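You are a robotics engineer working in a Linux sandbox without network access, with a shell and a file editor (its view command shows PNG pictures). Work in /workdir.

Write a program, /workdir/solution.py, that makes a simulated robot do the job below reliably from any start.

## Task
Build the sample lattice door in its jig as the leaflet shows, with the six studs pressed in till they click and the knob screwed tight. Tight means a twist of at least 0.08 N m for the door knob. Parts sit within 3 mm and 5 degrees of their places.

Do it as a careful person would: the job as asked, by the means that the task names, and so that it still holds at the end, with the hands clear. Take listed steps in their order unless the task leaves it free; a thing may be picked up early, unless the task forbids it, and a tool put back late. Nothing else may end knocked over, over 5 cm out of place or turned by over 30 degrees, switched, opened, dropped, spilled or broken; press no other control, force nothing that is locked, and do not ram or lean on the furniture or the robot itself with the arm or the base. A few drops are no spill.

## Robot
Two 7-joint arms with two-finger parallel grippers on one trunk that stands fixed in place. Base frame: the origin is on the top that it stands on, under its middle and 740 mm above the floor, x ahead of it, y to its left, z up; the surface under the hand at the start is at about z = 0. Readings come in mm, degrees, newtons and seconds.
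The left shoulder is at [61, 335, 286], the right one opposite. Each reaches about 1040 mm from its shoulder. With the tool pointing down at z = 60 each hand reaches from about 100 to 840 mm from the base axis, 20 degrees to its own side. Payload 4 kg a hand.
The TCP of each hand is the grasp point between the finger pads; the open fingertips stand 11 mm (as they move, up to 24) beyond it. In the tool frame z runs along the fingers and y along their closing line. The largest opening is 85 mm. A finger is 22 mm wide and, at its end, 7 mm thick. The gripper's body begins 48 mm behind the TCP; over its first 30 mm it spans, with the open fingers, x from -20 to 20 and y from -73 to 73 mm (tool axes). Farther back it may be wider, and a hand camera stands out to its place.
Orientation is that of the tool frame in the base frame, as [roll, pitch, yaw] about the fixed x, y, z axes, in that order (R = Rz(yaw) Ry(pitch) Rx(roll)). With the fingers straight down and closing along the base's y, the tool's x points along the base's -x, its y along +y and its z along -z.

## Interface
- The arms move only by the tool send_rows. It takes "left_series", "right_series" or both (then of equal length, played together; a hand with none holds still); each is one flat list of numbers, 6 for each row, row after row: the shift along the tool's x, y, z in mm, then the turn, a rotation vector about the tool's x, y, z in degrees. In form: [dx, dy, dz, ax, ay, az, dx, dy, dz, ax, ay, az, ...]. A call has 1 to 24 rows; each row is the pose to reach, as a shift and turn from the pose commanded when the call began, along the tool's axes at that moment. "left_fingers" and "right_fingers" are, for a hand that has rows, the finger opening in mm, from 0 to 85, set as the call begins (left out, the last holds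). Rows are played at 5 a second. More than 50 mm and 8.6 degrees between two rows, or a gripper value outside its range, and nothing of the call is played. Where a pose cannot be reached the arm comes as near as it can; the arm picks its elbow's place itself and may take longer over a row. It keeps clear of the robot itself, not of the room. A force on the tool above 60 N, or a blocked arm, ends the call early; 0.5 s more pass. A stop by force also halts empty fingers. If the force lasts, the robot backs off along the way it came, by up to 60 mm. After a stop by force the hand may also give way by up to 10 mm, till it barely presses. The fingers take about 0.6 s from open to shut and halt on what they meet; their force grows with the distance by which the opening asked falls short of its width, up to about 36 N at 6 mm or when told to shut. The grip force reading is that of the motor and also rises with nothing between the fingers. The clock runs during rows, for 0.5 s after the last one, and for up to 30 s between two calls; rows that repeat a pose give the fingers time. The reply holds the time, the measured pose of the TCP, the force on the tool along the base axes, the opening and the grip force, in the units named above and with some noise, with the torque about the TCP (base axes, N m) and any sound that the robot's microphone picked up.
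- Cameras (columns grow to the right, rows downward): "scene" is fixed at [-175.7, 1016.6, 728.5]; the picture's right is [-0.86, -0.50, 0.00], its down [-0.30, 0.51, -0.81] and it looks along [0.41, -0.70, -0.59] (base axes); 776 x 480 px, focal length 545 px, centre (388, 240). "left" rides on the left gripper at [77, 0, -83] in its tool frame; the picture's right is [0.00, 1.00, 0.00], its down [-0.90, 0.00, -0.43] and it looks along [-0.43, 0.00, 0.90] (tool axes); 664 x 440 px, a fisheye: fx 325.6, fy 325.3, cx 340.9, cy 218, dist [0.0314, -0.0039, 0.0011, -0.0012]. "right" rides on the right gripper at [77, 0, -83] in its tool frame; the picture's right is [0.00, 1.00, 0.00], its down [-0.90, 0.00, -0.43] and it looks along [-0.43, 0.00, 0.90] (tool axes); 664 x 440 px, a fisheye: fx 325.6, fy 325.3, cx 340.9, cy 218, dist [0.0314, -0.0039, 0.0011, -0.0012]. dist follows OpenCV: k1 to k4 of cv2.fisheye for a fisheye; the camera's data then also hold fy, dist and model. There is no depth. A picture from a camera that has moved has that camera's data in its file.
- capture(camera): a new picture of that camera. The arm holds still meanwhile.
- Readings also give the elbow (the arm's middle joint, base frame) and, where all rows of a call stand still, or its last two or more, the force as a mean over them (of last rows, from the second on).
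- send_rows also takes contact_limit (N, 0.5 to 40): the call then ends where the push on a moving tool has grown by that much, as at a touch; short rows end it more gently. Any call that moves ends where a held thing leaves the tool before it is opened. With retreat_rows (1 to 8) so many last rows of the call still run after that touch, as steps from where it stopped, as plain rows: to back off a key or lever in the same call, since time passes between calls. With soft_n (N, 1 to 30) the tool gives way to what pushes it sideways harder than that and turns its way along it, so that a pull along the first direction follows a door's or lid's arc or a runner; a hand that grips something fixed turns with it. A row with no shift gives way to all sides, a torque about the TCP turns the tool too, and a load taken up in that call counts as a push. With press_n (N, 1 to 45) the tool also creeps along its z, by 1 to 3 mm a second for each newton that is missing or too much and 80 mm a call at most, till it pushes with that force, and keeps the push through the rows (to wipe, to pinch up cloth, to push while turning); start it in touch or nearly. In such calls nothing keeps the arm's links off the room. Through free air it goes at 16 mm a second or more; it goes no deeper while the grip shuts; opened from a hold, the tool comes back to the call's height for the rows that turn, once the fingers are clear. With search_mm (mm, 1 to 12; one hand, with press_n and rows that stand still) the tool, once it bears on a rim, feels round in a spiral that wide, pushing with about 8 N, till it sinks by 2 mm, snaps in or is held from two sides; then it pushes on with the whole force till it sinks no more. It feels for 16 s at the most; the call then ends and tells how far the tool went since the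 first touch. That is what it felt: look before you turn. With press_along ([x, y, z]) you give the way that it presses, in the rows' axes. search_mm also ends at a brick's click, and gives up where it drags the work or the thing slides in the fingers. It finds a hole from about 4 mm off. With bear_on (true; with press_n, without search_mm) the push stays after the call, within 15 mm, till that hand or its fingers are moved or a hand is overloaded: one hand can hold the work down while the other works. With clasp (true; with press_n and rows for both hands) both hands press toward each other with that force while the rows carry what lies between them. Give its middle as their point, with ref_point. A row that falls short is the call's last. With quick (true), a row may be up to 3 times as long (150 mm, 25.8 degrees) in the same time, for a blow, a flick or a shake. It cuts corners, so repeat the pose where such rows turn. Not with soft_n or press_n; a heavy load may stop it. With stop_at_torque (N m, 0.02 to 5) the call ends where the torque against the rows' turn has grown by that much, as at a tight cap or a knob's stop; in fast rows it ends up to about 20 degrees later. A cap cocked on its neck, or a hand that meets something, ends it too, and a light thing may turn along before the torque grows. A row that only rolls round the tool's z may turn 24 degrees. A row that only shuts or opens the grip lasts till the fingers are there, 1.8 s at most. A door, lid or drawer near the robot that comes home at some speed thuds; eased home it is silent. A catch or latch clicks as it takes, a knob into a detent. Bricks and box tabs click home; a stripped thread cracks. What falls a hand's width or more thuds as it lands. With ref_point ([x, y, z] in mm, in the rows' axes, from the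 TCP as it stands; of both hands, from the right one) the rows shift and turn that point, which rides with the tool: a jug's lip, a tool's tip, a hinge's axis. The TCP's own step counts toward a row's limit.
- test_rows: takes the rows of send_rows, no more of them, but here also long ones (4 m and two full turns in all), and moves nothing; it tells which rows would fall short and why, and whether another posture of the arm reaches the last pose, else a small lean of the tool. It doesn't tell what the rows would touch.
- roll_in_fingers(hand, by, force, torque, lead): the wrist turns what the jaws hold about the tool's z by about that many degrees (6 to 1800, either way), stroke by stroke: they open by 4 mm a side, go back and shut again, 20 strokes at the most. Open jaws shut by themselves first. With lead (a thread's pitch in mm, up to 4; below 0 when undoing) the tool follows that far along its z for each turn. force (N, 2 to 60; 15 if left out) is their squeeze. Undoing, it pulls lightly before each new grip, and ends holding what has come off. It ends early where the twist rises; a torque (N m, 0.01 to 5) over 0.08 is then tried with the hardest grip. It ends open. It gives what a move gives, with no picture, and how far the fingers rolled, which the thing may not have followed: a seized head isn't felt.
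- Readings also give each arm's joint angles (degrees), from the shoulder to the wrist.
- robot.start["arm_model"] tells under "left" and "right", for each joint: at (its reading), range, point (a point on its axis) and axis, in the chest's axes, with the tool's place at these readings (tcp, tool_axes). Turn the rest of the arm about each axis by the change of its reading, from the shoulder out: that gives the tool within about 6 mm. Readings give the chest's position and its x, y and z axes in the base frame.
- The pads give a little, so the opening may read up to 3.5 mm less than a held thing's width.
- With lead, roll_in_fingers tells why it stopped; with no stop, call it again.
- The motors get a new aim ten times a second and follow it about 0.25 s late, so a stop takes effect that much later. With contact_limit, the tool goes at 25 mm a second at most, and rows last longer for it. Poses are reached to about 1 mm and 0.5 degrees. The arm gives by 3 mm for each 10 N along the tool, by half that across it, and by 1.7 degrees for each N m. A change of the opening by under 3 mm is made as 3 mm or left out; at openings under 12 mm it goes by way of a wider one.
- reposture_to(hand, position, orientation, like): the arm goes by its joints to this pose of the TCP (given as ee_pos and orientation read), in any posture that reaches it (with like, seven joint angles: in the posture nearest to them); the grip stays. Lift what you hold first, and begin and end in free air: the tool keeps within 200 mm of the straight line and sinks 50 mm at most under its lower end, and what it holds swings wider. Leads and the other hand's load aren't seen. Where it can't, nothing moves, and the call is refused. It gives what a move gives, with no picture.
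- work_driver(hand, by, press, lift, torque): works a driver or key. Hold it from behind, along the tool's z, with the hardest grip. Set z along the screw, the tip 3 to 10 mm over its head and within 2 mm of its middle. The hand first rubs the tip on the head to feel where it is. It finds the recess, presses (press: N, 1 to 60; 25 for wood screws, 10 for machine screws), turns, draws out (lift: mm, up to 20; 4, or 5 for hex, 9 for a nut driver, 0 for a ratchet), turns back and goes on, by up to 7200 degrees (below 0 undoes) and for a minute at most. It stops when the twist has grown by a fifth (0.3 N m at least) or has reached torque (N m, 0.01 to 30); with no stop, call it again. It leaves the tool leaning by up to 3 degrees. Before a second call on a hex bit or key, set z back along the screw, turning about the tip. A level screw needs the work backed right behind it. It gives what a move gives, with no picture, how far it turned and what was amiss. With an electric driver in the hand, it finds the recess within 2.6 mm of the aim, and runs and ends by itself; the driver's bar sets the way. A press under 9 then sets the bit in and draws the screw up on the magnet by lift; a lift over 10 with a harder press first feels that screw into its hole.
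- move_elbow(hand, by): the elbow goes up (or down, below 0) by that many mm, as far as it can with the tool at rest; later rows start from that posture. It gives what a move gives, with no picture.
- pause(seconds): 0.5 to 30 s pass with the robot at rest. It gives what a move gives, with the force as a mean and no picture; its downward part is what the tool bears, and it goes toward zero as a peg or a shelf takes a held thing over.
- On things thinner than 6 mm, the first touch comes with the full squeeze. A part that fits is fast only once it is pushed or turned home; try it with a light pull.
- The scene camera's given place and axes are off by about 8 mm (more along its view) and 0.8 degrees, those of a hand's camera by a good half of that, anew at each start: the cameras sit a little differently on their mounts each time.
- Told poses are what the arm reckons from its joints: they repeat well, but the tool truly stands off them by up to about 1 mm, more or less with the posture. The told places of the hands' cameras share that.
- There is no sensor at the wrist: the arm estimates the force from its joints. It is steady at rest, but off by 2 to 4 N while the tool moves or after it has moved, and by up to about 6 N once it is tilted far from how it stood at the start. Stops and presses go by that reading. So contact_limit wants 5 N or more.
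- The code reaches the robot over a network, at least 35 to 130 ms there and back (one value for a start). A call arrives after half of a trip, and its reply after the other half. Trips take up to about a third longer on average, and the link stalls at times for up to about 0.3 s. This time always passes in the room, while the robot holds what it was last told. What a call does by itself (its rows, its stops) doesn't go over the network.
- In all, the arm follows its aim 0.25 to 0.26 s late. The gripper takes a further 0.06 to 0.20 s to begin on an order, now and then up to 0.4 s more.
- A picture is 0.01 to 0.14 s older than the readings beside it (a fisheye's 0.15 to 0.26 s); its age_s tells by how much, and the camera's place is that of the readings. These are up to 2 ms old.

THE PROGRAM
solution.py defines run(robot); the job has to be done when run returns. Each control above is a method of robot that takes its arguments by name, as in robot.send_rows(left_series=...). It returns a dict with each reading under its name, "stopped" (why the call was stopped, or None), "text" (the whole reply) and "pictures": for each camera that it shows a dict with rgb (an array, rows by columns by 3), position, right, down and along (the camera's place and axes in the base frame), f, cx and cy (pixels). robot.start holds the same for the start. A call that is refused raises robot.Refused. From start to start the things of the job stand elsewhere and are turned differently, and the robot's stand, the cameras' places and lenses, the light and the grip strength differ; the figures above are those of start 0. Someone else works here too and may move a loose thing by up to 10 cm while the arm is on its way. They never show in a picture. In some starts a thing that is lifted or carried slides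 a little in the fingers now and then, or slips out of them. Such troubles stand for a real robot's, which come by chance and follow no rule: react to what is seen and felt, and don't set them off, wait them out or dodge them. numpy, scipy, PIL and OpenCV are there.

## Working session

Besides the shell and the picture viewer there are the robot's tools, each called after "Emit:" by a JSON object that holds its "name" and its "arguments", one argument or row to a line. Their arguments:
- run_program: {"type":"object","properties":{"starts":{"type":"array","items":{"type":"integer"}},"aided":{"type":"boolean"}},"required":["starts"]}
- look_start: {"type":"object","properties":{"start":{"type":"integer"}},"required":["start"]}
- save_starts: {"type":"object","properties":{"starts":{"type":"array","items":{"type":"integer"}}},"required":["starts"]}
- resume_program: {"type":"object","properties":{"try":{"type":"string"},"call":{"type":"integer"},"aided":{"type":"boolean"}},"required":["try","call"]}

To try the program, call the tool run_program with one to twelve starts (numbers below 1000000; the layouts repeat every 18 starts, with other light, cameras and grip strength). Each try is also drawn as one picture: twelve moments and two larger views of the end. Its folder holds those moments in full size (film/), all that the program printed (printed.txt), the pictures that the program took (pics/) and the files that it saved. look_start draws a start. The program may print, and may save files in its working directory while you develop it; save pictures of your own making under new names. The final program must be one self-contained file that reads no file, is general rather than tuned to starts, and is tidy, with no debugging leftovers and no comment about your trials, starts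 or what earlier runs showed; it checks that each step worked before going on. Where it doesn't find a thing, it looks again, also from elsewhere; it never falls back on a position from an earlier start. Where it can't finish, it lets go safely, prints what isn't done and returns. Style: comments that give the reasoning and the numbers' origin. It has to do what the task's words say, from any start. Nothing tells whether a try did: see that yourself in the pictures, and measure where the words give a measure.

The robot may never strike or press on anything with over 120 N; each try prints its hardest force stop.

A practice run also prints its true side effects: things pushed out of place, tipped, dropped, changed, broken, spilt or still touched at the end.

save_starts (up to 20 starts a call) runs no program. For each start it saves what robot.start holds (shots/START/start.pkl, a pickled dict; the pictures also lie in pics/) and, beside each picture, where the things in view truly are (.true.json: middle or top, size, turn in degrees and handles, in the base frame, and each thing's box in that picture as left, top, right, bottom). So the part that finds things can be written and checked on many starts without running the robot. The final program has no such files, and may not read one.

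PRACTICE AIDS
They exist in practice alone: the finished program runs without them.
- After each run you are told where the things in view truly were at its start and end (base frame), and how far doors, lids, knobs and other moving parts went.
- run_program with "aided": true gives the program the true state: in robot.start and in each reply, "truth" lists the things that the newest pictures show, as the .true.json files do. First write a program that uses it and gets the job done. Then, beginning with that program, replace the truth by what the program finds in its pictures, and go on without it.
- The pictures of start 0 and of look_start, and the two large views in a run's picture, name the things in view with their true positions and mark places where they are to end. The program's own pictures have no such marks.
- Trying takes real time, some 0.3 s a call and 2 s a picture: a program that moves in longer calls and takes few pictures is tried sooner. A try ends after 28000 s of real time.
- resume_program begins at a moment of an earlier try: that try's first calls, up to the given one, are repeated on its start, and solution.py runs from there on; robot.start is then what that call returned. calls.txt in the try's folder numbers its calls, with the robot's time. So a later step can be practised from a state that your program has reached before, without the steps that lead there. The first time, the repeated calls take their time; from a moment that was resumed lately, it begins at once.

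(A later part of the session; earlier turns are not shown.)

```bash
cd /workdir; cat src/g_bench.py
```

```text
# ---------------------------------------------------------------------------
# What is known of the bench, and getting about on it
# ---------------------------------------------------------------------------

STOCK = {"hinge stile": 1, "lock stile": 1, "kick rail": 1, "lock rail": 1, "head rail": 1, "stud": 6, "muntin": 1,
         "panel": 2, "long bar": 2, "short bar": 3, "knob": 1, "rack": 1}
SIGHT = at(77, 0, -83) @ ry(-13)  # the line of sight midway between the picture's top and the fingers
SURE = 0.42  # agreement with the pictures: a thing that is there has 0.5 to 0.8, a wrong pose about 0.25


def jig_as_seen(picture, near):
    """Where the jig seems to be to a camera whose own place is still off, most of all along its view."""
    fits = []
    for nearer in (0, 8, -8, 16, -16, 24, -24):
        seen = Thing("jig", at(*picture.pose[:3, 2] * -nearer) @ near, (10, 10, 10, 1, 1, 2))
        search([picture], seen, (), (18, 18, 3, 0, 0, 3))
        refine([picture], [seen], [seen], (), (6, 4, 3, 2, 2))
        fits.append((agreement([picture], seen, ())[0], seen))
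        if fits[-1][0] > 0.68:
            break
    return max(fits, key=lambda fit: fit[0])[1]


class Bench:
    def __init__(self, robot):
        self.robot = robot
        self.arms = [Arm(robot, name) for name in HANDS]
        self.jig, self.room, self.surveyed = None, Solids(), False
        self.loose, self.fitted = [], []
        self.held = None  # the plan whose thing is in the fingers
        self.lost = None  # a thing that has fallen and is not found yet, at the pose where it was last held

    @property
    def things(self):
        return [self.jig] + self.fitted + self.loose if self.jig else []

    @property
    def door(self):
        return raised(self.jig.pose, BOARD_TOP)

    def other(self, arm):
        return self.arms[arm is self.arms[0]]

    # --- Getting about

    def furnish(self, leaflet):
        """Note what stands round the jig, and give each arm a rest out to its own side, with the elbow up."""
        self.room = fixtures(self.jig.pose, leaflet)
        for arm in self.arms:
            postures = [np.array([-bearing, 18, 0, 97, 0, 65, 0], float) for bearing in (70, 45, 20, 0, -20)]
            arm.rest = max(postures, key=lambda joints: arm.body(joints).gap(self.room, 15))
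        for arm in self.arms:
            # But for a hand-over only one arm is away from its rest, so the other one is a fixture like any.
            arm.fixtures = MAST + self.room + self.other(arm).column + self.other(arm).body(self.other(arm).rest)

    def holder(self):
        return self.held and self.held.arm

    def obstacles(self, arm, without=None):
        """All that the arm keeps clear of in transit, but for its own column."""
        obstacles = BENCH + arm.fixtures + solids_of([thing for thing in self.things if thing is not without], 7)
        other = self.other(arm)
        return obstacles + other.present() + self.held.carried.along(other.pose) if other is self.holder() else obstacles

    def park(self, arm):
        if not arm.parked and arm is not self.holder():
            rest = np.r_[arm.rest[:6], np.clip(arm.joints[6], -110, 110)]
            for attempt in range(3):
                route = arm.way_to(arm.chain(rest)[0], hand_solids(arm.opening), self.obstacles(arm) + self.other(arm).present())
                if route:
                    arm.glide(route[0])
                    arm.take_posture(rest)
                    arm.parked = True
                    return
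                self.unwind(arm)
            raise Mishap(f"the {arm.name} arm finds no way to its rest")

    def unwind(self, arm):
        """Get out of a posture that has joints at their ends: straight up, then by the joints to a plain one."""
        arm.move(raised(arm.aim, max(20, 190 - arm.pose[2, 3])), 20)
        postures = [np.r_[first, arm.rest[1:6], np.clip(arm.joints[6], -110, 110)] for first in range(-120, 121, 15)]
        for joints in sorted(postures, key=lambda joints: length(arm.chain(joints)[0][:3, 3] - arm.pose[:3, 3])):
            way = hand_solids(85).along(rows_between(arm.pose, arm.chain(joints)[0]))
            if (way + arm.body(joints)).gap(self.obstacles(arm)) > 0:
                return arm.take_posture(joints)

    def approaches(self, arm, goal, opening, from_here=True, more=Solids()):
        """Clear ways for the empty hand: from where it is, then anew from rest.  Each is (rest, rows, last posture)."""
        hand, obstacles = hand_solids(max(arm.opening, opening)), self.obstacles(arm) + more
        route = from_here and arm.route(arm.joints, arm.aim, goal, hand, obstacles)
        if route:
            yield None, *route
        # The twist at the outset decides how much of the turning the elbow takes off the last joint.
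        rests = [np.r_[arm.rest[:6], last] for last in (-130, -65, 0, 65, 130)]
        rests.sort(key=lambda joints: -math.cos(math.radians(arm.polar(goal)[5] - arm.polar(arm.chain(joints)[0])[5])))
        for rest in rests[:1] + [rest for rest in rests[1:] if rest[6] % 130 == 0]:
            route = arm.route(rest, arm.chain(rest)[0], goal, hand, obstacles)
            if route:
                yield rest, *route
                return

    def go(self, arm, approach, opening):
        rest, rows, _ = approach
        self.park(self.other(arm))
        if rest is not None:
            self.park(arm)
            arm.take_posture(rest)
        arm.parked = False
        arm.glide(rows, opening=opening)

    def travel(self, arm, goal, opening):
        """Take the empty hand to this pose by a way that is clear; False if there is none."""
        approach = next(self.approaches(arm, goal, opening), None)
        if approach:
            self.go(arm, approach, opening)
        return bool(approach)

    def look(self, target, distance, arms=None, twists=range(-135, 136, 45), slants=(0, 22, 42)):
        """A picture of the target from about that far, as steeply as an arm can take it; None if none can."""
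        options = []
        for arm, slant, twist in itertools.product(arms or self.arms, slants, twists):
            heading = math.degrees(math.atan2(*(target - arm.shoulder)[1::-1])) + twist
            for side in range(0, 360, 45) if slant else (0,):
                sight = at(*target) @ rz(side) @ ry(slant) @ rz(heading - side) @ DOWN @ at(z=-distance)
                pose = sight @ inverse(SIGHT)
                if arm.ease(pose) > 8:
                    way = step_between(arm.pose, pose)
                    cost = 2 * slant + length(way[:3]) / 20 + length(way[3:]) / 6 + 30 * (not self.other(arm).parked)
                    options.append((cost, arm, pose, rod(sight[:3, 3], target + unit(sight[:3, 3] - target) * 40, 5)))
        tries = 0
        for _, arm, pose, line in sorted(options, key=lambda option: option[0]):
            fixed = BENCH + arm.fixtures + arm.column
            if tries < 6 and line.gap(fixed) > 0 and hand_solids(85).along(pose).gap(fixed + solids_of(self.things, 8)) > 0:
                tries += 1
                if self.travel(arm, pose, 85):
                    return arm.picture()
        return None

    # --- The first look round

    def find_jig(self):
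        """Each arm looks down on the bench before its own shoulder, then to either side of that."""
        pictures = []
        for bearing in (0, 40, -30):
            waiting = self.arms * 2  # one hand may have to make way for the other first
            while waiting:
                arm = waiting.pop(0)
                route = arm.route(arm.joints, arm.aim, arm.from_polar((bearing, 340, 290, 0, 0, 0)),
                                  hand_solids(85), MAST + self.other(arm).body(self.other(arm).joints))
                if route:
                    waiting = [entry for entry in waiting if entry is not arm]
                    arm.glide(route[0])
                    pictures.append(arm.picture())
            view = TopView(pictures, at(300), 1000, 5)
            for _, pose in view.proposals(JIG_FAMILY, 3, lambda pose: True):
                picture = best_pictures(pictures, Thing("jig", pose), 1)[0]
                seen = max((jig_as_seen(picture, pose @ rz(turn)) for turn in (0, 180)),
                           key=lambda seen: agreement([picture], seen, ())[0])
                if agreement([picture], seen, ())[0] > SURE:
                    self.jig = Thing("jig", flat(*seen.place[:2], yaw_of(seen.pose)), ON_BENCH)
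                    # Till it has been seen, the leaflet is taken to stand as near as it ever could.
                    self.furnish(self.jig.pose @ at(y=170) @ LEAFLET_ON_STAND)
                    return
        raise Mishap("the jig is not to be seen")

    def calibrate(self, arm, pictures):
        """Seen with the hand turned three ways, the jig tells how the camera truly sits on the hand."""
        for twist, along in ((-100, -70), (0, 0), (100, 70)):
            target = apply(self.door, (along * arm.outward, 0, 0))
            picture = self.look(target, 220, [arm], (twist,)) or self.look(target, 320, [arm], (twist,))
            if picture:
                seen = jig_as_seen(picture, self.jig.pose)
                picture.slack.pose = (inverse(picture.told) @ self.jig.pose @ inverse(seen.pose) @ picture.pose
                                      @ inverse(arm.mount.pose))
                pictures.append(picture)
                trace("calibration view", agreement([picture], self.jig, ())[0])  # DBG
        self.adjust(pictures, [self.jig])

    def adjust(self, pictures, things):
        """Fit things, cameras and the arms' slack to all these pictures at once."""
        free = things + [arm.mount for arm in self.arms] + [picture.slack for picture in pictures]
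        refine(pictures, things, free, self.things)
        self.jig.pose = flat(*self.jig.place[:2], yaw_of(self.jig.pose), self.jig.place[2])
        trace("mounts", *(step_between(at(), arm.mount.pose) for arm in self.arms), self.jig.place)  # DBG

    def survey_spots(self):
        """Spots whose pictures overlap and cover the bench between the two neighbouring kits."""
        return [apply(self.jig.pose, (x, y, 0)) for i, x in enumerate((-440, -150, 150, 440))
                for y in (-170, 130)[::1 if i % 2 else -1]]

    def first_survey(self):
        if not self.jig:
            self.find_jig()
        close, wide = [], []
        for arm in self.arms:
            self.calibrate(arm, close)
            spots = [spot for spot in self.survey_spots() if arm.outward * spot[1] > 0]
            wide += [self.look(spot, 310, [arm]) or self.look(spot, 310) for spot in spots[::-arm.outward]]
        pictures = close + [picture for picture in wide if picture]
        leaflet = fit_leaflet(pictures, self.take_stock(pictures).leaflet_foot())
        self.furnish(leaflet)
        self.leaflet = leaflet  # DBG
        self.adjust(pictures, [self.jig] + [thing for thing in self.loose if isinstance(thing.shape, Blocks)])
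        self.seek(FAMILIES, self.jig.place, pictures)
        self.surveyed = True

    # --- Keeping track of the loose things

    def missing(self, family):
        known = sum(thing.kind in family.kinds for thing in self.loose + self.fitted)
        return sum(STOCK[kind] for kind in family.kinds) - known

    def within_job(self, pose):
        x, y, _ = apply(inverse(self.jig.pose), pose[:3, 3])
        return -550 < x < 640 and -420 < y < 400

    def adopt(self, thing, quality):
        """Enter a thing among the loose ones, if it is clearly seen and its place is not taken."""
        core = solids_of([thing], -7 if thing.kind == "knob" else -3)  # the boxes round a tilted knob are ample
        if quality <= SURE or core.gap(solids_of(self.loose + self.fitted)) <= 0:
            return False
        trace("found", thing.kind, thing.place, round(yaw_of(thing.pose), 1), round(quality, 2), thing.roll)  # DBG
        self.loose.append(thing)
        if self.lost and self.lost.kind == thing.kind:
            thing.handled = self.lost.handled
        if self.lost and self.missing(FAMILY_OF[self.lost.kind]) <= 0:
            self.lost = None
        return True

    def take_stock(self, pictures):
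        """Forget the things at whose places these pictures show bare bench, and look for those that are missing."""
        view = TopView(pictures, self.jig.pose, 720, 2)
        for thing in list(self.loose):
            inside = view.under(thing.pose, np.subtract(FAMILY_OF[thing.kind].outline, 3))
            if thing.place[2] < 3 and (view.covered[inside] < 0.3).mean() > 0.4:
                trace("gone", thing.kind, thing.place)  # DBG
                self.loose.remove(thing)
        for thing in self.things:
            view.erase(thing)
        for family in FAMILIES:
            if self.missing(family) > 0:
                fallen = self.lost and self.lost.handled and self.lost.kind in family.kinds
                kinds, rolls = ([self.lost.kind], self.lost.rolls) if fallen else (family.kinds, (0,))
                fits = [(score, *identify(pictures, family, pose, self.things, kinds, rolls)[:2])
                        for score, pose in view.proposals(family, self.missing(family) + 2, self.within_job)]
                for _, thing, quality in sorted(fits, key=lambda fit: -fit[0] / 2 - fit[2]):
                    if self.missing(family) > 0 and self.adopt(thing, quality):
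                        view.erase(thing)
        return view

    def seek(self, families, near, pictures=()):
        """Look at each stretch of bench that these pictures show badly, nearest first, till nothing is missing."""
        spots = apply(self.jig.pose, grid_of(np.arange(-500, 600, 60), np.arange(-350, 380, 60), (6,)))
        hidden = self.room + MAST + solids_of([self.jig]) + self.arms[0].column + self.arms[1].column
        spots = [spot for spot in spots if solids([(-1, 1) * 3], at(*spot)).gap(hidden, 1) > 0]
        spots, pictures, counted = np.array(sorted(spots, key=lambda spot: length(spot - near))), list(pictures), 0
        while any(self.missing(family) > 0 for family in families):
            for picture in pictures[counted:]:
                spots = spots[picture.shows(picture.project(spots)) * sharpness(picture, spots) < 0.65]
            if not len(spots):
                break
            picture, spots, counted = self.look(spots[0], 290), spots[1:], len(pictures)
            if picture:
                pictures.append(picture)
                self.take_stock(pictures)

    def align(self, picture, *hiding):
        """Correct the camera's place by the jig and the door, so that things are measured against the door."""
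        picture.slack.expect(at(), (1.5, 1.5, 1.5, 0.3, 0.3, 0.3))
        door = [self.jig] + [thing for thing in self.fitted if isinstance(thing.shape, Blocks)]
        refine([picture], door, [picture.slack], self.things + list(hiding), (6, 4, 3, 2, 2))
        trace("aligned", step_between(at(), picture.slack.pose).round(2).tolist())  # DBG

    def two_looks(self, target, distance):
        """Pictures from straight above and from the side, which together also tell heights."""
        pictures = [self.look(target, distance), self.look(target, distance, slants=(30, 42))]
        return [picture for picture in pictures if picture]

    def fallen_fit(self, pictures, lost, radius):
        """The pose within the radius, lying on any face, in which the lost thing agrees best with the pictures."""
        family, others = FAMILY_OF[lost.kind], [thing for thing in self.things if thing is not lost]
        best = lost, 0.0
        for roll in lost.rolls:
            fits = [identify(pictures, family, pose, others, [lost.kind], [roll])[0] for picture in pictures
                    for pose in likely_places(picture, Thing(lost.kind, lost.pose, roll=roll), others, radius, 4)]
            # Twice round, for the fit in another roll may end at the limit of its leeway.
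            for count in (3, 1):
                # The leaflet's foot has the edges of a long part, but nothing can lie within it.
                fits = [fit for fit in fits if solids_of([fit]).gap(self.room) > -12]
                fits = sorted(fits, key=lambda fit: -agreement(pictures, fit, others)[1])[:count]
                fits = [identify(pictures, family, fit.pose, others, [lost.kind], lost.rolls)[0] for fit in fits]
            best = max([best] + [(fit, agreement(pictures, fit, others)[0]) for fit in fits], key=lambda entry: entry[1])
            if best[1] > SURE + 0.15:
                break
        return best

    def find_lost(self):
        """A fallen thing may lie on the bench, the jig, the door or other parts."""
        lost = self.lost
        # The arm goes on for up to 60 mm before it stops, and round things roll on.
        for radius in (80, 200):
            pictures = self.two_looks(lost.place * (1, 1, 0), 140 + radius)
            thing, quality = self.fallen_fit(pictures, lost, radius)
            # So many poses were tried that a wrong one may well agree a little, though hardly along many edges.
            if self.adopt(thing, quality - 0.08 + max(0, agreement(pictures, thing, self.things)[1]) / 600):
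                self.lost = None
                return
        self.seek([FAMILY_OF[lost.kind]], lost.place, pictures)
```

```bash
cd /workdir; cat src/d_finding.py; sed -n 1,236p src/b_shapes.py
```

```text
# ---------------------------------------------------------------------------
# Finding things on the bench
# ---------------------------------------------------------------------------

class Family:
    """Kinds of things with one outline (length, width) and one range of yellowness against the bench.

    turns: the ways round that this outline leaves open.  leeway: how far off the outline may place the thing.
    """

    def __init__(self, kinds, outline, yellow, turns=(0,), leeway=(6, 6, 0, 0, 0, 3)):
        self.kinds, self.outline, self.yellow = kinds, outline, yellow
        self.turns, self.leeway = turns, leeway


LIGHT, DARK, BRASS, ANY = (0.07, 0.6), (-0.2, 0.2), (0.17, 3), (-3, 3)
JIG_FAMILY = Family(("jig",), (380, 200), ANY)
# Large before small: a short part's outline also fits into a long one's.
FAMILIES = (
    Family(("hinge stile", "lock stile"), (340, 28), LIGHT, (0, 180)),
    Family(("rack",), (222, 32), LIGHT),
    Family(("kick rail", "lock rail", "head rail"), (170, 28), LIGHT, (0, 180)),
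    Family(("panel",), (82, 48), DARK, leeway=(6, 6, 0, 0, 0, 5)),
    Family(("muntin",), (95, 16), LIGHT, leeway=(6, 5, 0, 0, 0, 4)),
    Family(("long bar",), (186, 10), DARK, leeway=(7, 4, 0, 0, 0, 2)),
    Family(("short bar",), (127, 10), DARK, leeway=(7, 4, 0, 0, 0, 3)),
    Family(("stud",), (28, 10), BRASS, (0, 180), (7, 4, 0, 0, 0, 24)),
    Family(("knob",), (20, 20), BRASS, leeway=(10, 10, 0, 0, 0, 0)),
)
FAMILY_OF = {kind: family for family in FAMILIES for kind in family.kinds}
ON_BENCH = (5, 5, 0.3, 0.2, 0.1, 10)  # the spread of a thing that lies flat
PROPPED = (5, 5, 2, 4, 1.5, 10)  # and of one that lies on other things
LEAFLET_ON_STAND = at(z=6) @ rx(-30)
COLUMNS = np.array([(60, 330), (60, -330), (0, 0)])  # the arms' feet and the mast hide what lies behind them


def sharpness(picture, points):
    """How good a look the camera has at these points: near and steep is best."""
    sight = picture.eye - points
    quality = np.maximum(sight[..., 2], 0) / length(sight) ** 2 * 300
    for column in COLUMNS:
        to_column, way = column - points[..., :2], sight[..., :2]
        along = np.clip((to_column * way).sum(-1) / (length(way) ** 2 + 1e-6), 0, 1)
        quality = quality * (length(to_column - along[..., None] * way) > 47)
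    return quality


def best_pictures(pictures, thing, count=3):
    def worth(picture):
        points = np.vstack([thing.corners, thing.place])
        return (picture.shows(picture.project(points)) * sharpness(picture, points) ** 0.5).mean()
    return sorted(pictures, key=worth, reverse=True)[:count]


class TopView:
    """The pictures merged into one view from above, on a square round the given pose."""

    HEIGHT = 6.0  # every part has wood or brass at about this height

    def __init__(self, pictures, middle, half, cell):
        self.middle, self.cell = middle, cell
        ticks = np.arange(-half, half + cell / 2, cell)
        x, y = np.meshgrid(ticks, ticks)
        self.points = apply(middle, np.dstack([x, y, np.full_like(x, self.HEIGHT)]))
        sums, self.seen = np.zeros(x.shape + (4,), np.float32), np.zeros(x.shape)
        for picture in pictures:
            pixels = picture.project(self.points)
            colours = picture.sample(picture.colours, pixels)
            quality = picture.shows(pixels) * sharpness(picture, self.points)
            self.seen = np.maximum(self.seen, quality)
            # Bare bench is proof of an empty place, while anything else may only stand in the line of sight.
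            weight = quality ** 4 * (4 - 3 * colours[..., 0])
            sums += weight[..., None] * np.dstack([colours, np.ones_like(weight)])
        self.covered, self.red, self.yellow = np.moveaxis(sums[..., :3] / (sums[..., 3:] + 1e-9), -1, 0)
        self.covered[self.seen < 0.2] = 0.5

    def under(self, pose, outline):
        mask = np.zeros(self.seen.shape, np.uint8)
        corners = np.array([(-1, -1, 0), (1, -1, 0), (1, 1, 0), (-1, 1, 0)]) * (*outline, 0) / 2
        cells = apply(inverse(self.middle) @ pose, corners)[:, :2] / self.cell + len(mask) // 2
        return cv2.fillConvexPoly(mask, np.round(cells).astype(np.int32), 1) > 0

    def erase(self, thing):
        self.covered[self.under(thing.pose, 2 * np.abs(thing.shape.boxes[:, :2]).max((0, 2)) + 3)] = 0.15

    def proposals(self, family, count, allowed):
        """(score, pose) where the family's outline is filled and has bare bench round it, best first."""
        # A part may reach over onto the grey table, which is not green either, but less red than any wood.
        image = (self.covered * np.clip(0.4 + 2.5 * (self.red + self.yellow / 2), 0.5, 1)).astype(np.float32)
        image = self.covered.astype(np.float32) if family.yellow == ANY else image
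        size, centre = len(image), len(image) // 2
        long, wide = (2 * round(side / self.cell / 2 - 0.5) + 1 for side in family.outline)
        rim = max(2, round(6 / self.cell))
        found = []
        for angle in np.arange(0, 180, np.clip(500 / family.outline[0], 2.5, 15)):
            turned = cv2.warpAffine(image, cv2.getRotationMatrix2D((centre, centre), angle, 1), (size, size))
            score = cv2.blur(turned, (long, wide))
            for axis, (side, strip) in enumerate(((wide, (long, rim)), (long, (rim, wide)))):
                beside, away = cv2.blur(turned, strip), side // 2 + rim
                score -= (np.roll(beside, away, axis) + np.roll(beside, -away, axis)) / 4
            peaks = (score > 0.4) & (score >= cv2.dilate(score, np.ones((7, 7), np.uint8)))
            found += [(score[i, j], self.middle @ rz(angle) @ at((j - centre) * self.cell, (i - centre) * self.cell))
                      for i, j in np.argwhere(peaks)]
        poses, tried = [], []
        for score, pose in sorted(found, key=lambda entry: -entry[0])[:3000]:
            if len(poses) == count:
                break
            if not allowed(pose) or any((np.abs(apply(back, pose[:3, 3])[:2]) < np.add(family.outline, 8) / 2).all()
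                                        for back in tried):
                continue
            tried.append(inverse(pose))
            inside = self.under(pose, np.subtract(family.outline, 3))
            if family.yellow[0] < self.yellow[inside].mean() < family.yellow[1] and self.red[inside].mean() > 0.1:
                poses.append((score, pose))
                trace("   proposal", family.kinds[0], round(score, 2), pose[:2, 3], self.yellow[inside].mean())  # DBG
        return poses

    def leaflet_foot(self):
        """Roughly the middle of the leaflet's lower edge, which stands some 210 mm behind the jig's middle."""
        along = np.linspace(-200, 200, 41)
        inside = grid_of(along, (5, 12), (0,))
        outside = np.vstack([grid_of(along, (-6,), (0,)), grid_of((-218, 218), np.linspace(0, 20, 8), (0,))])

        def contrast(pose):
            cells = (apply(pose, points)[:, :2] / self.cell + len(self.seen) // 2 for points in (inside, outside))
            within, without = (self.covered[tuple(cell.astype(int).T[::-1])].mean() for cell in cells)
            return within - without

        places = grid_of(np.arange(-140, 141, 10), np.arange(160, 270, 5), np.arange(-12, 12.1, 1.5))
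        return self.middle @ max((flat(*place) for place in places), key=contrast)


def fit_leaflet(pictures, foot):
    leaflet = Thing("leaflet", foot @ LEAFLET_ON_STAND, (15, 4, 3, 0.2, 0.6, 1))
    search(pictures, leaflet, (), (24, 4, 0, 0, 0, 0))
    refine(pictures, [leaflet], [leaflet], (), (6, 4, 3, 2))
    return leaflet.pose


def settled(thing, ground):
    """The pose in which a level thing would come to rest on this ground: with its weight as low as it can be."""
    boxes, (low, high) = thing.shape.boxes, bounds(thing.shape)
    middle = centre_of(boxes) * (1, 0, 0)
    # 3 mm in from its edges, so that a thing which only touches another is not taken to lie on it.
    sole = grid_of(np.linspace(low[0] + 3, high[0] - 3, 25), np.linspace(low[1] + 3, high[1] - 3, 3), (0,))
    within = ((sole[:, None, :2] >= boxes[:, :2, 0]) & (sole[:, None, :2] <= boxes[:, :2, 1])).all(2)
    heights = ground.tops(apply(thing.pose, sole)) - np.where(within, boxes[:, 2, 0], np.inf).min(1)
    slopes = grid_of(np.linspace(-0.4, 0.4, 161), np.linspace(-0.4, 0.4, 9))
    middles = (heights - slopes @ (sole - middle)[:, :2].T).max(1)
    best = np.argmin(middles + length(slopes))
    pitch, roll = np.degrees(np.arctan(slopes[best]))
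    return thing.pose @ at(*middle + (0, 0, middles[best])) @ ry(-pitch) @ rx(roll) @ at(*-middle)


def leaning(thing, ground):
    """Poses in which a level part would lean sideways, if the ground is higher along one side than along the other."""
    low, high = bounds(thing.shape)
    left, right = (ground.tops(apply(thing.pose, grid_of(np.linspace(low[0], high[0], 25), (y,), (0,)))).max()
                   for y in (high[1] + 5, low[1] - 5))
    edge, sense = (low[1], 1) if left > right else (high[1], -1)
    return [thing.pose @ at(0, edge, min(left, right)) @ rx(sense * angle) @ at(0, -edge)
            for angle in (16, 28, 40) if abs(left - right) > 6]


def fitted(views, thing, others, leeway, may_lean=False):
    """The level thing fitted to the views: flat on the bench, or propped up by others if that agrees better."""
    search(views, thing, others, leeway)
    refine(views, [thing], [thing], others, (3, 2, 2))
    ground, fits = solids_of(others), [thing]
    if settled(thing, ground)[2, 3] > 1:
        propped = Thing(thing.kind, settled(thing.moved(thing.expected), ground), PROPPED, thing.roll)
        search(views, propped, others, leeway)
        propped.expect(settled(propped.moved(flat(*propped.place[:2], yaw_of(propped.pose))), ground), PROPPED)
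        fits.append(propped)
    for pose in leaning(thing.moved(thing.expected), ground) if may_lean else ():
        fits.append(Thing(thing.kind, pose, PROPPED, thing.roll))
        search(views, fits[-1], others, np.add(leeway, (0, 2, 4, 0, 0, 0)))
    for fit in fits[1:]:
        search(views, fit, others, (3, 2, 5, 6, 3, 1))
        refine(views, [fit], [fit], others, (3, 2, 2))
    return max(fits, key=lambda fit: agreement(views, fit, others)[1]) if fits[1:] else thing


def identify(pictures, family, pose, others, kinds=None, rolls=(0,)):
    """Fit each kind of the family near the pose, in each way that it may lie.

    Gives the best fit, its agreement, and its lead in evidence over any other kind or way round.
    """
    level, kinds, fits = flat(*pose[:2, 3], yaw_of(pose)), kinds or family.kinds, []
    views = best_pictures(pictures, Thing(kinds[0], level))
    for roll in rolls:
        guess = Thing(kinds[0], level, ON_BENCH, roll)
        if isinstance(guess.shape, Turned):
            turns, leeway = (range(0, 360, 45), (8, 8, 0, 0, 0, 22)) if roll == 90 else (family.turns, family.leeway)
            fits += [fitted(views, guess.moved(level @ rz(turn)), others, leeway) for turn in turns]
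            continue
        # Wooden parts of a family differ by a few pockets only.  At one and the same pose all else cancels out.
        guess = fitted(views, guess, others, family.leeway, len(rolls) > 1)
        for _ in range(2):
            variants = [Thing(kind, guess.pose @ rz(turn), guess.spread, roll) for kind in kinds for turn in family.turns]
            if len(variants) > 1:
                guess = max(variants, key=lambda fit: agreement(views, fit, others)[1])
                guess = guess.moved(guess.pose)
                refine(views, [guess], [guess], others, (3, 2))
        fits += variants
    # Where the evidence is even, a thing is more likely upright.
    ratings = sorted(((evidence - 3 * bool(fit.roll), quality, fit) for fit in fits
                      for quality, evidence in [agreement(views, fit, others)]), key=lambda rating: -rating[0])
    trace("   fits", [(t.kind[:4], t.roll, round(e), round(float(q), 2)) for e, q, t in ratings[:4]])  # DBG
    evidence, quality, thing = ratings[0]
    return thing, quality, evidence - ratings[1][0] if len(ratings) > 1 else math.inf


def likely_places(picture, lost, others, radius, count):
    """Level poses within the radius at which the picture has the lost thing's edges, even on top of other things."""
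    # The edges of the things that are known are no sign of this one.
    known = np.zeros(picture.usable.shape, np.uint8)
    for edges in edges_of([picture], others, others):
        for pixel, along in zip(edges.pixels, edges.along):
            cv2.line(known, *(np.round(pixel + side * 3 * along).astype(int).tolist() for side in (-1, 1)), 1, 3)
    rest = copy.copy(picture)
    rest.slopes = tuple(slopes * (1 - known[..., None]) for slopes in picture.slopes)
    centre, (long, wide) = at(*lost.place[:2]), FAMILY_OF[lost.kind].outline
    view = TopView([picture], centre, radius + long, 2)
    tops, found = solids_of(others).tops(view.points), []
    for angle in np.arange(0, 360 if long < 30 else 180, np.clip(200 / long, 1.2, 15)):
        pose = centre @ rz(angle)
        shifts = apply(rz(angle), grid_of(*(np.arange(-radius, radius, max(1.6, side / 25)) for side in (long, wide)), (0,)))
        spine = shifts[:, None] + np.linspace(-0.4, 0.4, 7)[:, None] * long * pose[:3, 0]
        cells = tuple(np.clip(spine[..., k] / 2 + len(tops) / 2, 0, len(tops) - 1).astype(int) for k in (1, 0))
        shifts[:, 2] = (tops[cells][:, :4].max(1) + tops[cells][:, 3:].max(1)) / 2
        shifts = shifts[(view.covered[cells].mean(1) > 0.6) & (length(shifts[:, :2]) < radius)]
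        edges = Edges(rest, lost.moved(pose), ())
        for samples, keep in ((14, 150), (90, 3)) if len(shifts) and edges.count else ():
            chosen = slice(None, None, 1 + edges.count // samples)
            scores = np.concatenate([edges.support(rest.project(edges.points[chosen] + part[:, None]), chosen).mean(1)
                                     for part in np.array_split(shifts, 1 + len(shifts) // 20000)])
            best = np.argsort(-scores)[:keep]
            shifts = shifts[best]
            found += [(score, at(*shift) @ pose) for score, shift in zip(scores[best], shifts) if keep == 3]
    poses = []
    for _, pose in sorted(found, key=lambda entry: -entry[0]):
        steps = [np.abs(step_between(pose, other)) for other in poses]
        if len(poses) < count and not any(step[0] < 7 and step[1] < 4 and step[5] < 600 / long for step in steps):
            poses.append(pose)
    return poses

# ---------------------------------------------------------------------------
# Shapes of the things
# ---------------------------------------------------------------------------

def as_boxes(boxes):
    return np.sort(np.array(boxes, float).reshape(-1, 3, 2), axis=2)


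def boxes_round(pose, boxes):
    """The upright boxes that hold these ones when they are moved to that pose."""
    corners = apply(pose, [grid_of(*box) for box in boxes])
    return np.stack([corners.min(1), corners.max(1)], -1)


def centre_of(boxes):
    return np.average(boxes.mean(2), 0, np.diff(boxes)[..., 0].prod(1))


class Blocks:
    """A union of boxes (x0, x1, y0, y1, z0, z1) in the frame `axis`, with the mouths (x, y, z) of round holes along z."""

    def __init__(self, boxes, holes=(), pitch=2.5):
        self.axis, self.blocks = at(), as_boxes(boxes)
        self.boxes = self.blocks
        self.holes = np.array(holes, float).reshape(-1, 3)
        axes, points, tangents = np.eye(3), [], []
        for box, axis, side_i, side_j in itertools.product(self.blocks, range(3), (0, 1), (0, 1)):
            i, j = (axis + 1) % 3, (axis + 2) % 3
            span = box[axis, 1] - box[axis, 0] - 2
            count = max(1, int(span / pitch))
            edge = np.zeros((count, 3))
            edge[:, axis] = box[axis, 0] + 1 + (np.arange(count) + 0.5) / count * span
            edge[:, i], edge[:, j] = box[i, side_i], box[j, side_j]
            # A real edge has material in one of the four quarters round it, or in three.
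            filled = sum(self.contains(edge + 0.2 * (a * axes[i] + b * axes[j])).astype(int)
                         for a in (-1, 1) for b in (-1, 1))
            points += list(edge[filled % 2 == 1])
            tangents += [axes[axis]] * int((filled % 2).sum())
        for hole, angle in itertools.product(self.holes, np.arange(12) * math.pi / 6):
            points.append(hole + HOLE_RADIUS * np.array([math.cos(angle), math.sin(angle), 0]))
            tangents.append([-math.sin(angle), math.cos(angle), 0])
        points, first = np.unique(np.round(points, 2), axis=0, return_index=True)
        self.points, self.tangents = points, np.array(tangents)[first]

    def contains(self, points):
        points = points[:, None]
        return ((points > self.blocks[..., 0]) & (points < self.blocks[..., 1])).all(2).any(1)

    def outline(self, eye):
        points = apply(self.axis, self.points)
        seen = ~self.hides(points, eye)
        return points[seen], self.tangents[seen] @ self.axis[:3, :3].T

    def hides(self, points, eye, margin=-0.05):
        points, eye = apply(inverse(self.axis), points), apply(inverse(self.axis), eye)
        way = unit(eye - points)[:, None]
        way = np.where(np.abs(way) < 1e-9, 1e-9, way)
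        near = (self.blocks[..., 0] - margin - points[:, None]) / way
        far = (self.blocks[..., 1] + margin - points[:, None]) / way
        enter, leave = np.minimum(near, far).max(2), np.maximum(near, far).min(2)
        return ((leave > enter) & (leave > 0)).any(1)


class Turned:
    """A solid of revolution about the z of the frame `axis`, with a profile (radius, z) from the bottom up."""

    def __init__(self, profile, boxes, axis=at()):
        self.profile, self.axis, self.boxes = np.array(profile, float), axis, as_boxes(boxes)

    def contains(self, points, margin=0.0):
        radii, heights = self.profile.T
        limit = np.interp(points[..., 2], heights + 1e-6 * np.arange(len(heights)), radii)
        return ((np.hypot(points[..., 0], points[..., 1]) < limit + margin)
                & (points[..., 2] > heights[0] - margin) & (points[..., 2] < heights[-1] + margin))

    def outline(self, eye):
        """The silhouette: where the line of sight grazes a flank or a rim."""
        eye = apply(inverse(self.axis), eye)
        bearing, distance = math.atan2(eye[1], eye[0]), max(math.hypot(eye[0], eye[1]), 1e-6)
        points, tangents = [], []
        for start, end in zip(self.profile, self.profile[1:]):
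            along = unit(end - start)
            cosine = (start[0] - along[0] / (along[1] + 1e-9) * (start[1] - eye[2])) / distance
            if abs(cosine) < 1:
                count = max(1, int(length(end - start) / 1.2))
                for k, side in itertools.product(range(count), (-1, 1)):
                    r, z = start + (end - start) * (k + 0.5) / count
                    angle = bearing + side * math.acos(cosine)
                    points.append((r * math.cos(angle), r * math.sin(angle), z))
                    tangents.append((along[0] * math.cos(angle), along[0] * math.sin(angle), along[1]))
        for r, z in self.profile[self.profile[:, 0] > 0]:
            for angle in np.linspace(0, 2 * math.pi, int(4 * r) + 4, endpoint=False):
                points.append((r * math.cos(angle), r * math.sin(angle), z))
                tangents.append((-math.sin(angle), math.cos(angle), 0))
        points, tangents = np.array(points), np.array(tangents)
        sight = points[:, None] + unit(eye - points)[:, None] * np.arange(-30, 30, 0.4)[:, None]
        grazing = ~self.contains(sight, -0.08).any(1)
        points, tangents, sight = points[grazing], tangents[grazing], sight[grazing]
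        # All tangents get the same sense round the silhouette, so that inside and outside are known.
        beside = 0.6 * unit(np.cross(eye - points, tangents))[:, None]
        wrong = self.contains(sight + beside).sum(1) < self.contains(sight - beside).sum(1)
        return apply(self.axis, points), np.where(wrong[:, None], -tangents, tangents) @ self.axis[:3, :3].T

    def hides(self, points, eye, margin=-0.05):
        points, eye = apply(inverse(self.axis), points), apply(inverse(self.axis), eye)
        way = unit(eye - points)
        nearest = ((np.array([0, 0, self.profile[:, 1].mean()]) - points) * way).sum(1)
        reach = np.maximum(nearest[:, None] + np.arange(-20, 20, 1.0), 0)
        return self.contains(points[:, None] + way[:, None] * reach[..., None], margin).any(1)


def between(start, end, centres, width):
    """The stretches that remain of start..end when notches of that width are cut out."""
    ends = [start] + [centre + side * width / 2 for centre in centres for side in (-1, 1)] + [end]
    return list(zip(ends[::2], ends[1::2]))


# All sizes below were measured on the parts with the hand cameras.  The door's frame has its origin
# in the middle of the jig, x toward the head rail and y toward the hinge stile.  Each part's frame
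# lies in the middle of its underside, with x along its length.
HOLE_RADIUS = 2.7
BOARD_TOP = 12.0
LAP_FLOOR = 10.0  # laps, pockets and ledges all lie at half the frame's thickness
FRAME_TOP = 20.0
STILE_Y = 71.0
RAIL_X = (-156.0, -45.0, 156.0)  # kick, lock and head rail
BAR_Y = (-20.0, 20.0)
BAR_X = (12.25, 55.5, 98.75)
PANEL_X, LATTICE_X = -100.5, 55.5
PIN_X, PIN_Y, PIN_TOP = -6.0, -2.2, 31.0
STUD_SHANK, STUD_HEAD = 16.2, 12.0
STUD_AXIS = at(z=7) @ ry(90)  # a stud's frame is that of a lying one, with x from the shank to the head
KNOB_AXIS = at(z=1) @ ry(-20) @ at(z=12) @ ry(90) @ at(z=-14.5)  # a fallen knob rests on its rim and its stem's end


def jig_shape():
    boxes = [(-190, 190, -100, 100, 0, BOARD_TOP),
             (-128, -73, -56.7, 56.7, 11, 16), (-15, 126.2, -56.7, 56.7, 11, 16)]  # the white pads
    for s in (-1, 1):  # the fences
        boxes += [(s * 170.3, s * 185, -82.5, 82.5, 11, 15),
                  (-130.5, -69.5, s * 85.3, s * 99.5, 11, 15), (29.5, 90.5, s * 85.3, s * 99.5, 11, 15)]
    return Blocks(boxes, pitch=4)


def stile_shape(inner):
    """inner: the side (+1 or -1 along y) that has the pockets for the short bars."""
    boxes = [(-170, 170, -14, 14, 0, LAP_FLOOR), (-141.7, -59.4, -14, 14, 1, FRAME_TOP),
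             (-30.5, 141.7, -14 * inner, 7.2 * inner, 1, FRAME_TOP)]
    boxes += [(a, b, -14, 14, 1, FRAME_TOP) for a, b in between(-30.5, 141.7, BAR_X, 10.8)]
    if inner > 0:
        boxes.append((PIN_X - 2, PIN_X + 2, PIN_Y - 2, PIN_Y + 2, 1, PIN_TOP))
    return Blocks(boxes, [(x, 0, z) for x in RAIL_X for z in (0, LAP_FLOOR)])


def rail_shape(right_side, left_side):
    """Each long side (-y, +y) is "plain" or takes the "muntin" (with the panels' ledge) or the "bars"."""
    boxes = [(-56.8, 56.8, -14, 14, 0, LAP_FLOOR), (-85, 85, -7.2, 7.2, LAP_FLOOR, FRAME_TOP)]
    for s, kind in ((-1, right_side), (1, left_side)):
        centres, width = {"plain": ((), 0), "muntin": ((0,), 16.4), "bars": (BAR_Y, 10.8)}[kind]
        boxes += [(a, b, 0, s * 14, LAP_FLOOR, FRAME_TOP) for a, b in between(-85, 85, centres, width)]
        if kind == "muntin":
            boxes.append((-56.8, 56.8, 0, s * 19, 0, LAP_FLOOR))
    return Blocks(boxes, [(s * STILE_Y, 0, z) for s in (-1, 1) for z in (LAP_FLOOR, FRAME_TOP)])


SHAPES = {
    "hinge stile": stile_shape(-1),
    "lock stile": stile_shape(1),
    "kick rail": rail_shape("muntin", "plain"),
    "lock rail": rail_shape("bars", "muntin"),
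    "head rail": rail_shape("plain", "bars"),
    "muntin": Blocks([(-47.7, 47.7, -8, 8, 0, 12)]),
    "panel": Blocks([(-41, 41, -24, 24, 0, 6), (-31.8, 31.8, -14.8, 14.8, 1, 17)]),
    "long bar": Blocks([(-93, 93, -5, 5, 0, 5.6)] + [
        (a, b, -5, 5, 1, 12) for a, b in between(-93, 93, (-43.25, 0, 43.25), 11.2)], pitch=2),
    "short bar": Blocks([(-63.6, 63.6, -5, 5, 5.6, 12)] + [
        (a, b, -5, 5, 0, 11) for a, b in between(-63.6, 63.6, BAR_Y, 11)], pitch=2),
    "stud": Turned([(0, -STUD_SHANK), (1.4, -STUD_SHANK), (2.8, -13.5), (2.8, 0), (6.8, 0), (6.8, 7), (6, 9.8),
                    (3.5, 11.5), (0, STUD_HEAD)],
                   [(-STUD_SHANK, 0, -2.8, 2.8, 4.2, 9.8), (0, STUD_HEAD, -6.8, 6.8, 0, 13.8)], STUD_AXIS),
    "knob": Turned([(0, 0), (6, 0), (6, 14.5), (12, 14.5), (12, 24.5), (10, 26.8), (5.5, 28.5), (0, 29)],
                   [(-6, 6, -6, 6, 0, 14.5), (-12, 12, -12, 12, 14.5, 29)]),
    # The studs' empty rack is no part of the door, but it lies among the parts and resembles them.
    "rack": Blocks([(-111, 111, -16, 16, 0, 20)]),
    "jig": jig_shape(),
    "leaflet": Blocks([(-210, 210, 0, 0.5, 0, 297)], pitch=6),  # an A3 sheet on a stand
}


def bounds(shape):
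    return shape.boxes.min((0, 2)), shape.boxes.max((0, 2))


@functools.lru_cache(None)
def rolls_of(kind):
    """The angles about its length at which a thing can lie: on those sides of its hull that have its weight over them."""
    if isinstance(SHAPES[kind], Turned):
        return (0, 90, 180) if kind == "knob" else (0,)
    boxes = SHAPES[kind].boxes
    hull = cv2.convexHull(np.vstack([grid_of(*box[1:]) for box in boxes]).astype(np.float32))[:, 0]
    sides = np.roll(hull, -1, 0) - hull
    # The weight's place is good to a millimetre.  Nothing balances on the pin's end, which is 4 mm wide.
    over = np.abs(((centre_of(boxes)[1:] - hull - sides / 2) * unit(sides)).sum(1)) < length(sides) / 2 + 1
    rolls = [-round(math.degrees(math.atan2(z, y))) for y, z in sides[over & (length(sides) > 7)]]
    # A plain block is the same either way up.
    return (0, 90) if len(boxes) == 1 else tuple(sorted(rolls, key=abs))


@functools.lru_cache(None)
def shape_of(kind, roll):
    """The shape of a thing that has rolled over by that angle, again with a level frame under its middle."""
    shape = copy.copy(SHAPES[kind])
    if roll:
        rolled = boxes_round(rx(roll), shape.boxes)
        level = at(0, -centre_of(rolled)[1], -rolled[:, 2].min()) @ rx(roll)
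        shape.axis = KNOB_AXIS if (kind, roll) == ("knob", 90) else level
        shape.boxes = boxes_round(shape.axis, shape.boxes)
    return shape


def fingertip(opening):
    """How far the fingertips stand beyond the TCP: they swing forward as they close (found by touch)."""
    return float(np.interp(opening, (0, 14, 28, 45, 65, 85), (24.8, 25.0, 24.4, 22.6, 18.6, 11.7)))


def finger_boxes(opening):
    """Both fingers with their linkages, as boxes in the tool frame (one hand seen by the other's camera)."""
    y, tip = opening / 2, fingertip(opening)
    one = np.array([(-11, 11, y, y + 7, tip - 38, tip),
                    (-8, 8, y + 6, y + 13.5, tip - 38, tip - 9),
                    (-14, 14, y, y + 28, tip - 56, tip - 33),
                    (-20, 20, y + 2, y + 14, -60, tip - 40),
                    (-19, 19, y + 12, 64 + y / 3.5, -72, tip - 56),
                    (-38, 38, 0, 40, -100, -72)])
    return np.vstack([one, one * (1, 1, -1, -1, 1, 1)])
```

```bash
cd /workdir; cat dev/t60.py; cat dev/t58.py; cat dev/t52.py; cat dev/s_drop.py; python3 dev/t60.py 60 022_start0:122,123:290,-8,20 022_start8:115,116:300,0,20 022_start16:125,126:361,-100,18 022_start3:125,126:325,-159,16 022_start11:117,118:286,240,14
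```

```text
from lib import *
ims=[]
for a in sys.argv[2:]:
    run,ns,xyz=a.split(':'); P=run_pictures(run); h=int(sys.argv[1])
    for n in ns.split(','):
        p=P[int(n)-1](); u=p.project(np.array(eval(xyz),float)).astype(int); im=cv2.copyMakeBorder(p.rgb,h,h,h,h,cv2.BORDER_CONSTANT)
        ims.append(cv2.resize(im[u[1]:u[1]+2*h,u[0]:u[0]+2*h],(330,330),interpolation=cv2.INTER_CUBIC))
save('p.png',tile(ims,4))
from lib import *
from fake import Fake
sol.trace=lambda *a:None
run='021_start9'
P=run_pictures(run); st=pickle.load(open(f'../runs/{run}/state.pk','rb')); j=Job(Fake(0)); j.jig=Thing('jig',st['jig']); j.furnish(st['leaflet'])
j.loose=[Thing(k,T) for k,T in st['loose'] if not('stile' in k and T[1,3]<100)]
pics=[P[n-1]() for n in (19,20)]; lost=Thing('lock stile',at(290.4,-8.6,54.6)); lost.handled=True; t=time.time()
d=lambda th:'%4d %s %s'%(th.roll,th.place.round(1),Rotation.from_matrix(th.pose[:3,:3]).as_euler('xyz',degrees=True).round(1))
th,q=j.fallen_fit(pics,lost,80); print(d(th),q,agreement(pics,th,j.things),time.time()-t)
pickle.dump((th.pose,th.roll),open('/tmp/th.pk','wb'))
f=Thing(th.kind,th.pose,(5,5,6,15,3,10),th.roll)
for i in range(3):
    t=time.time()
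    mid=search(pics,f,j.things,(3,4,6,20,3,1)); f.expect(f.pose,f.spread); refine(pics,[f],[f],j.things,(4,3,2,2)); print(d(f),agreement(pics,f,j.things),time.time()-t)
save('p.png',tile([draw(p,[x],1,j.things,False) for x in (th,f) for p in pics],2))
# Monte Carlo: can a thing at a random free place be taken?
from fake import *
sol.trace=sol.trace_move=sol.dump=lambda *a:None
def setup(S,step):
    st=pickle.load(open(f'../states/{S}.pk','rb')); r=Fake(S); j=Job(r)
    j.jig=Thing('jig',st['jig']); j.furnish(st['leaflet']); j.loose=[Thing(k,T,ON_BENCH) for k,T in st['loose']]
    for a in j.arms: r.reposture_to(a.name,0,0,a.rest); a.read(r.now); a.aim=a.pose; a.parked=True
    for seats in j.steps[:step]:
        for s in seats:
            j.loose.remove(next(t for t in j.loose if t.kind in FAMILY_OF[s.kind].kinds))
            s.thing=Thing(s.kind,j.door@s.pose@(inverse(STUD_AXIS) if s.kind=='stud' else at())); j.fitted.append(s.thing)
    j.due=j.steps[step]; return j,st
def near(j,t,st):
    fix=MAST+j.arms[0].column+j.arms[1].column; b=solids_of([t]); L=Thing('leaflet',st['leaflet'])
    return dict(r=min(length(t.place[:2]-a.shoulder[:2]) for a in j.arms),col=b.gap(fix,300),room=b.gap(j.room,300),jig=b.gap(solids_of([j.jig]),300),things=b.gap(solids_of(o for o in j.loose if o is not t),300))
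if __name__=='__main__':
  if sys.argv[1]=='stat':
    R={}
    for S in range(18):
        j,st=setup(S,0)
        for t in j.loose:
            if t.kind!='rack': R.setdefault(t.kind.split()[-1],[]).append(list(near(j,t,st).values()))
    for k,v in R.items(): v=np.sort(np.array(v),0); print(k,'r',v[[0,1,-2,-1],0].round(),'col/room/jig/things',v[:3,1:].T.round().tolist())
  else:
    rng=np.random.default_rng(int(sys.argv[1])); steps=[int(x) for x in sys.argv[3].split(',')]
    for n in range(int(sys.argv[2])):
        S,step=int(rng.integers(18)),int(rng.choice(steps)); j,st=setup(S,step); seat=j.due[rng.integers(len(j.due))]
        t=next(t for t in j.loose if t.kind in FAMILY_OF[seat.kind].kinds); t.kind=seat.kind
        while True:
            x=rng.uniform(-510,100) if step<4 else rng.uniform(-50,550); t.pose=j.jig.pose@flat(x,rng.uniform(-290,335),rng.uniform(0,360)); d=near(j,t,st)
            a,b,_=apply(inverse(st['leaflet']),t.place); hard=min(d['col'],d['room'],d['jig'],d['things']*2,d['r']-200,690-d['r'])
            if not(abs(a)<225 and b>0) and d['col']>(25 if step==2 else 5) and d['room']>12 and d['jig']>0 and d['things']>8 and 100<d['r']<(815 if step in(2,3) else 680) and (hard<20 or rng.random()<.05): break
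        t0=time.time(); p=j.choose([seat],[t]); res='seat' if p and p.seat else 'detour' if p else 'DRAG' if step not in(2,7) and not j.takers(t) and j.way_out(t) is not None else 'FAIL %d'%len(j.takers(t))
        print(res,S,step,j.due.index(seat),t.kind,'(%.1f,%.1f,%.1f)'%(*t.place[:2],yaw_of(t.pose)),{k:round(v) for k,v in d.items()},'cpu',round(time.time()-t0),flush=True)

_DROPS = {}
_init = Job.__init__
def __init(job, robot):
    _init(job, robot)
    rng = _ST["rng"] = np.random.default_rng(int(abs(robot.start["left_ee_pos"][0] * 10) + abs(robot.start["right_ee_pos"][1] * 10)))
    if round(robot.start["left_ee_pos"][0]) in _STUDS:
        job.steps = job.steps[:3]; _DROPS.update({"stud": 6, "head rail": 1}); _ST["cap"] = 1900; _ST["every"] = True
    else:
        job.steps[2] = []; job.clear_jig = lambda: None; _ST["cap"] = 2400
        _DROPS.update({"muntin": 1, "panel": 1, "long bar": 1, "short bar": 2, "knob": 1, str(rng.choice(["kick rail", "lock rail"])): 1})
Job.__init__ = __init
def maybe_drop(job, plan, rows):
    kind, rng = plan.thing.kind, _ST["rng"]
    if not plan.seat or not _DROPS.get(kind) or getattr(plan.seat, "dropped", 0): return
    if kind in ("panel", "long bar", "short bar") and sum(not s.thing for s in job.due) > _DROPS[kind] and rng.random() < 0.5: return
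    _DROPS[kind] -= 1; plan.seat.dropped = 1
    k = int(rng.integers(max(1, len(rows) * 2 // 5), max(2, len(rows) - 1)))
    arm = plan.arm
    arm.glide(rows[:k])
    trace("TEST drop", kind, (arm.pose @ plan.in_hand)[:3, 3])
    arm.play(rows[k:k + 1] or [arm.aim], plan.grasp.width + 12)
    raise Mishap("left the tool (test)")
def _fast(job, seat): seat.fast = True; trace("TEST fast")
Job.tighten = Job.press_stud = _fast
_STUDS = [208, 474, 430, 430, 66]
```

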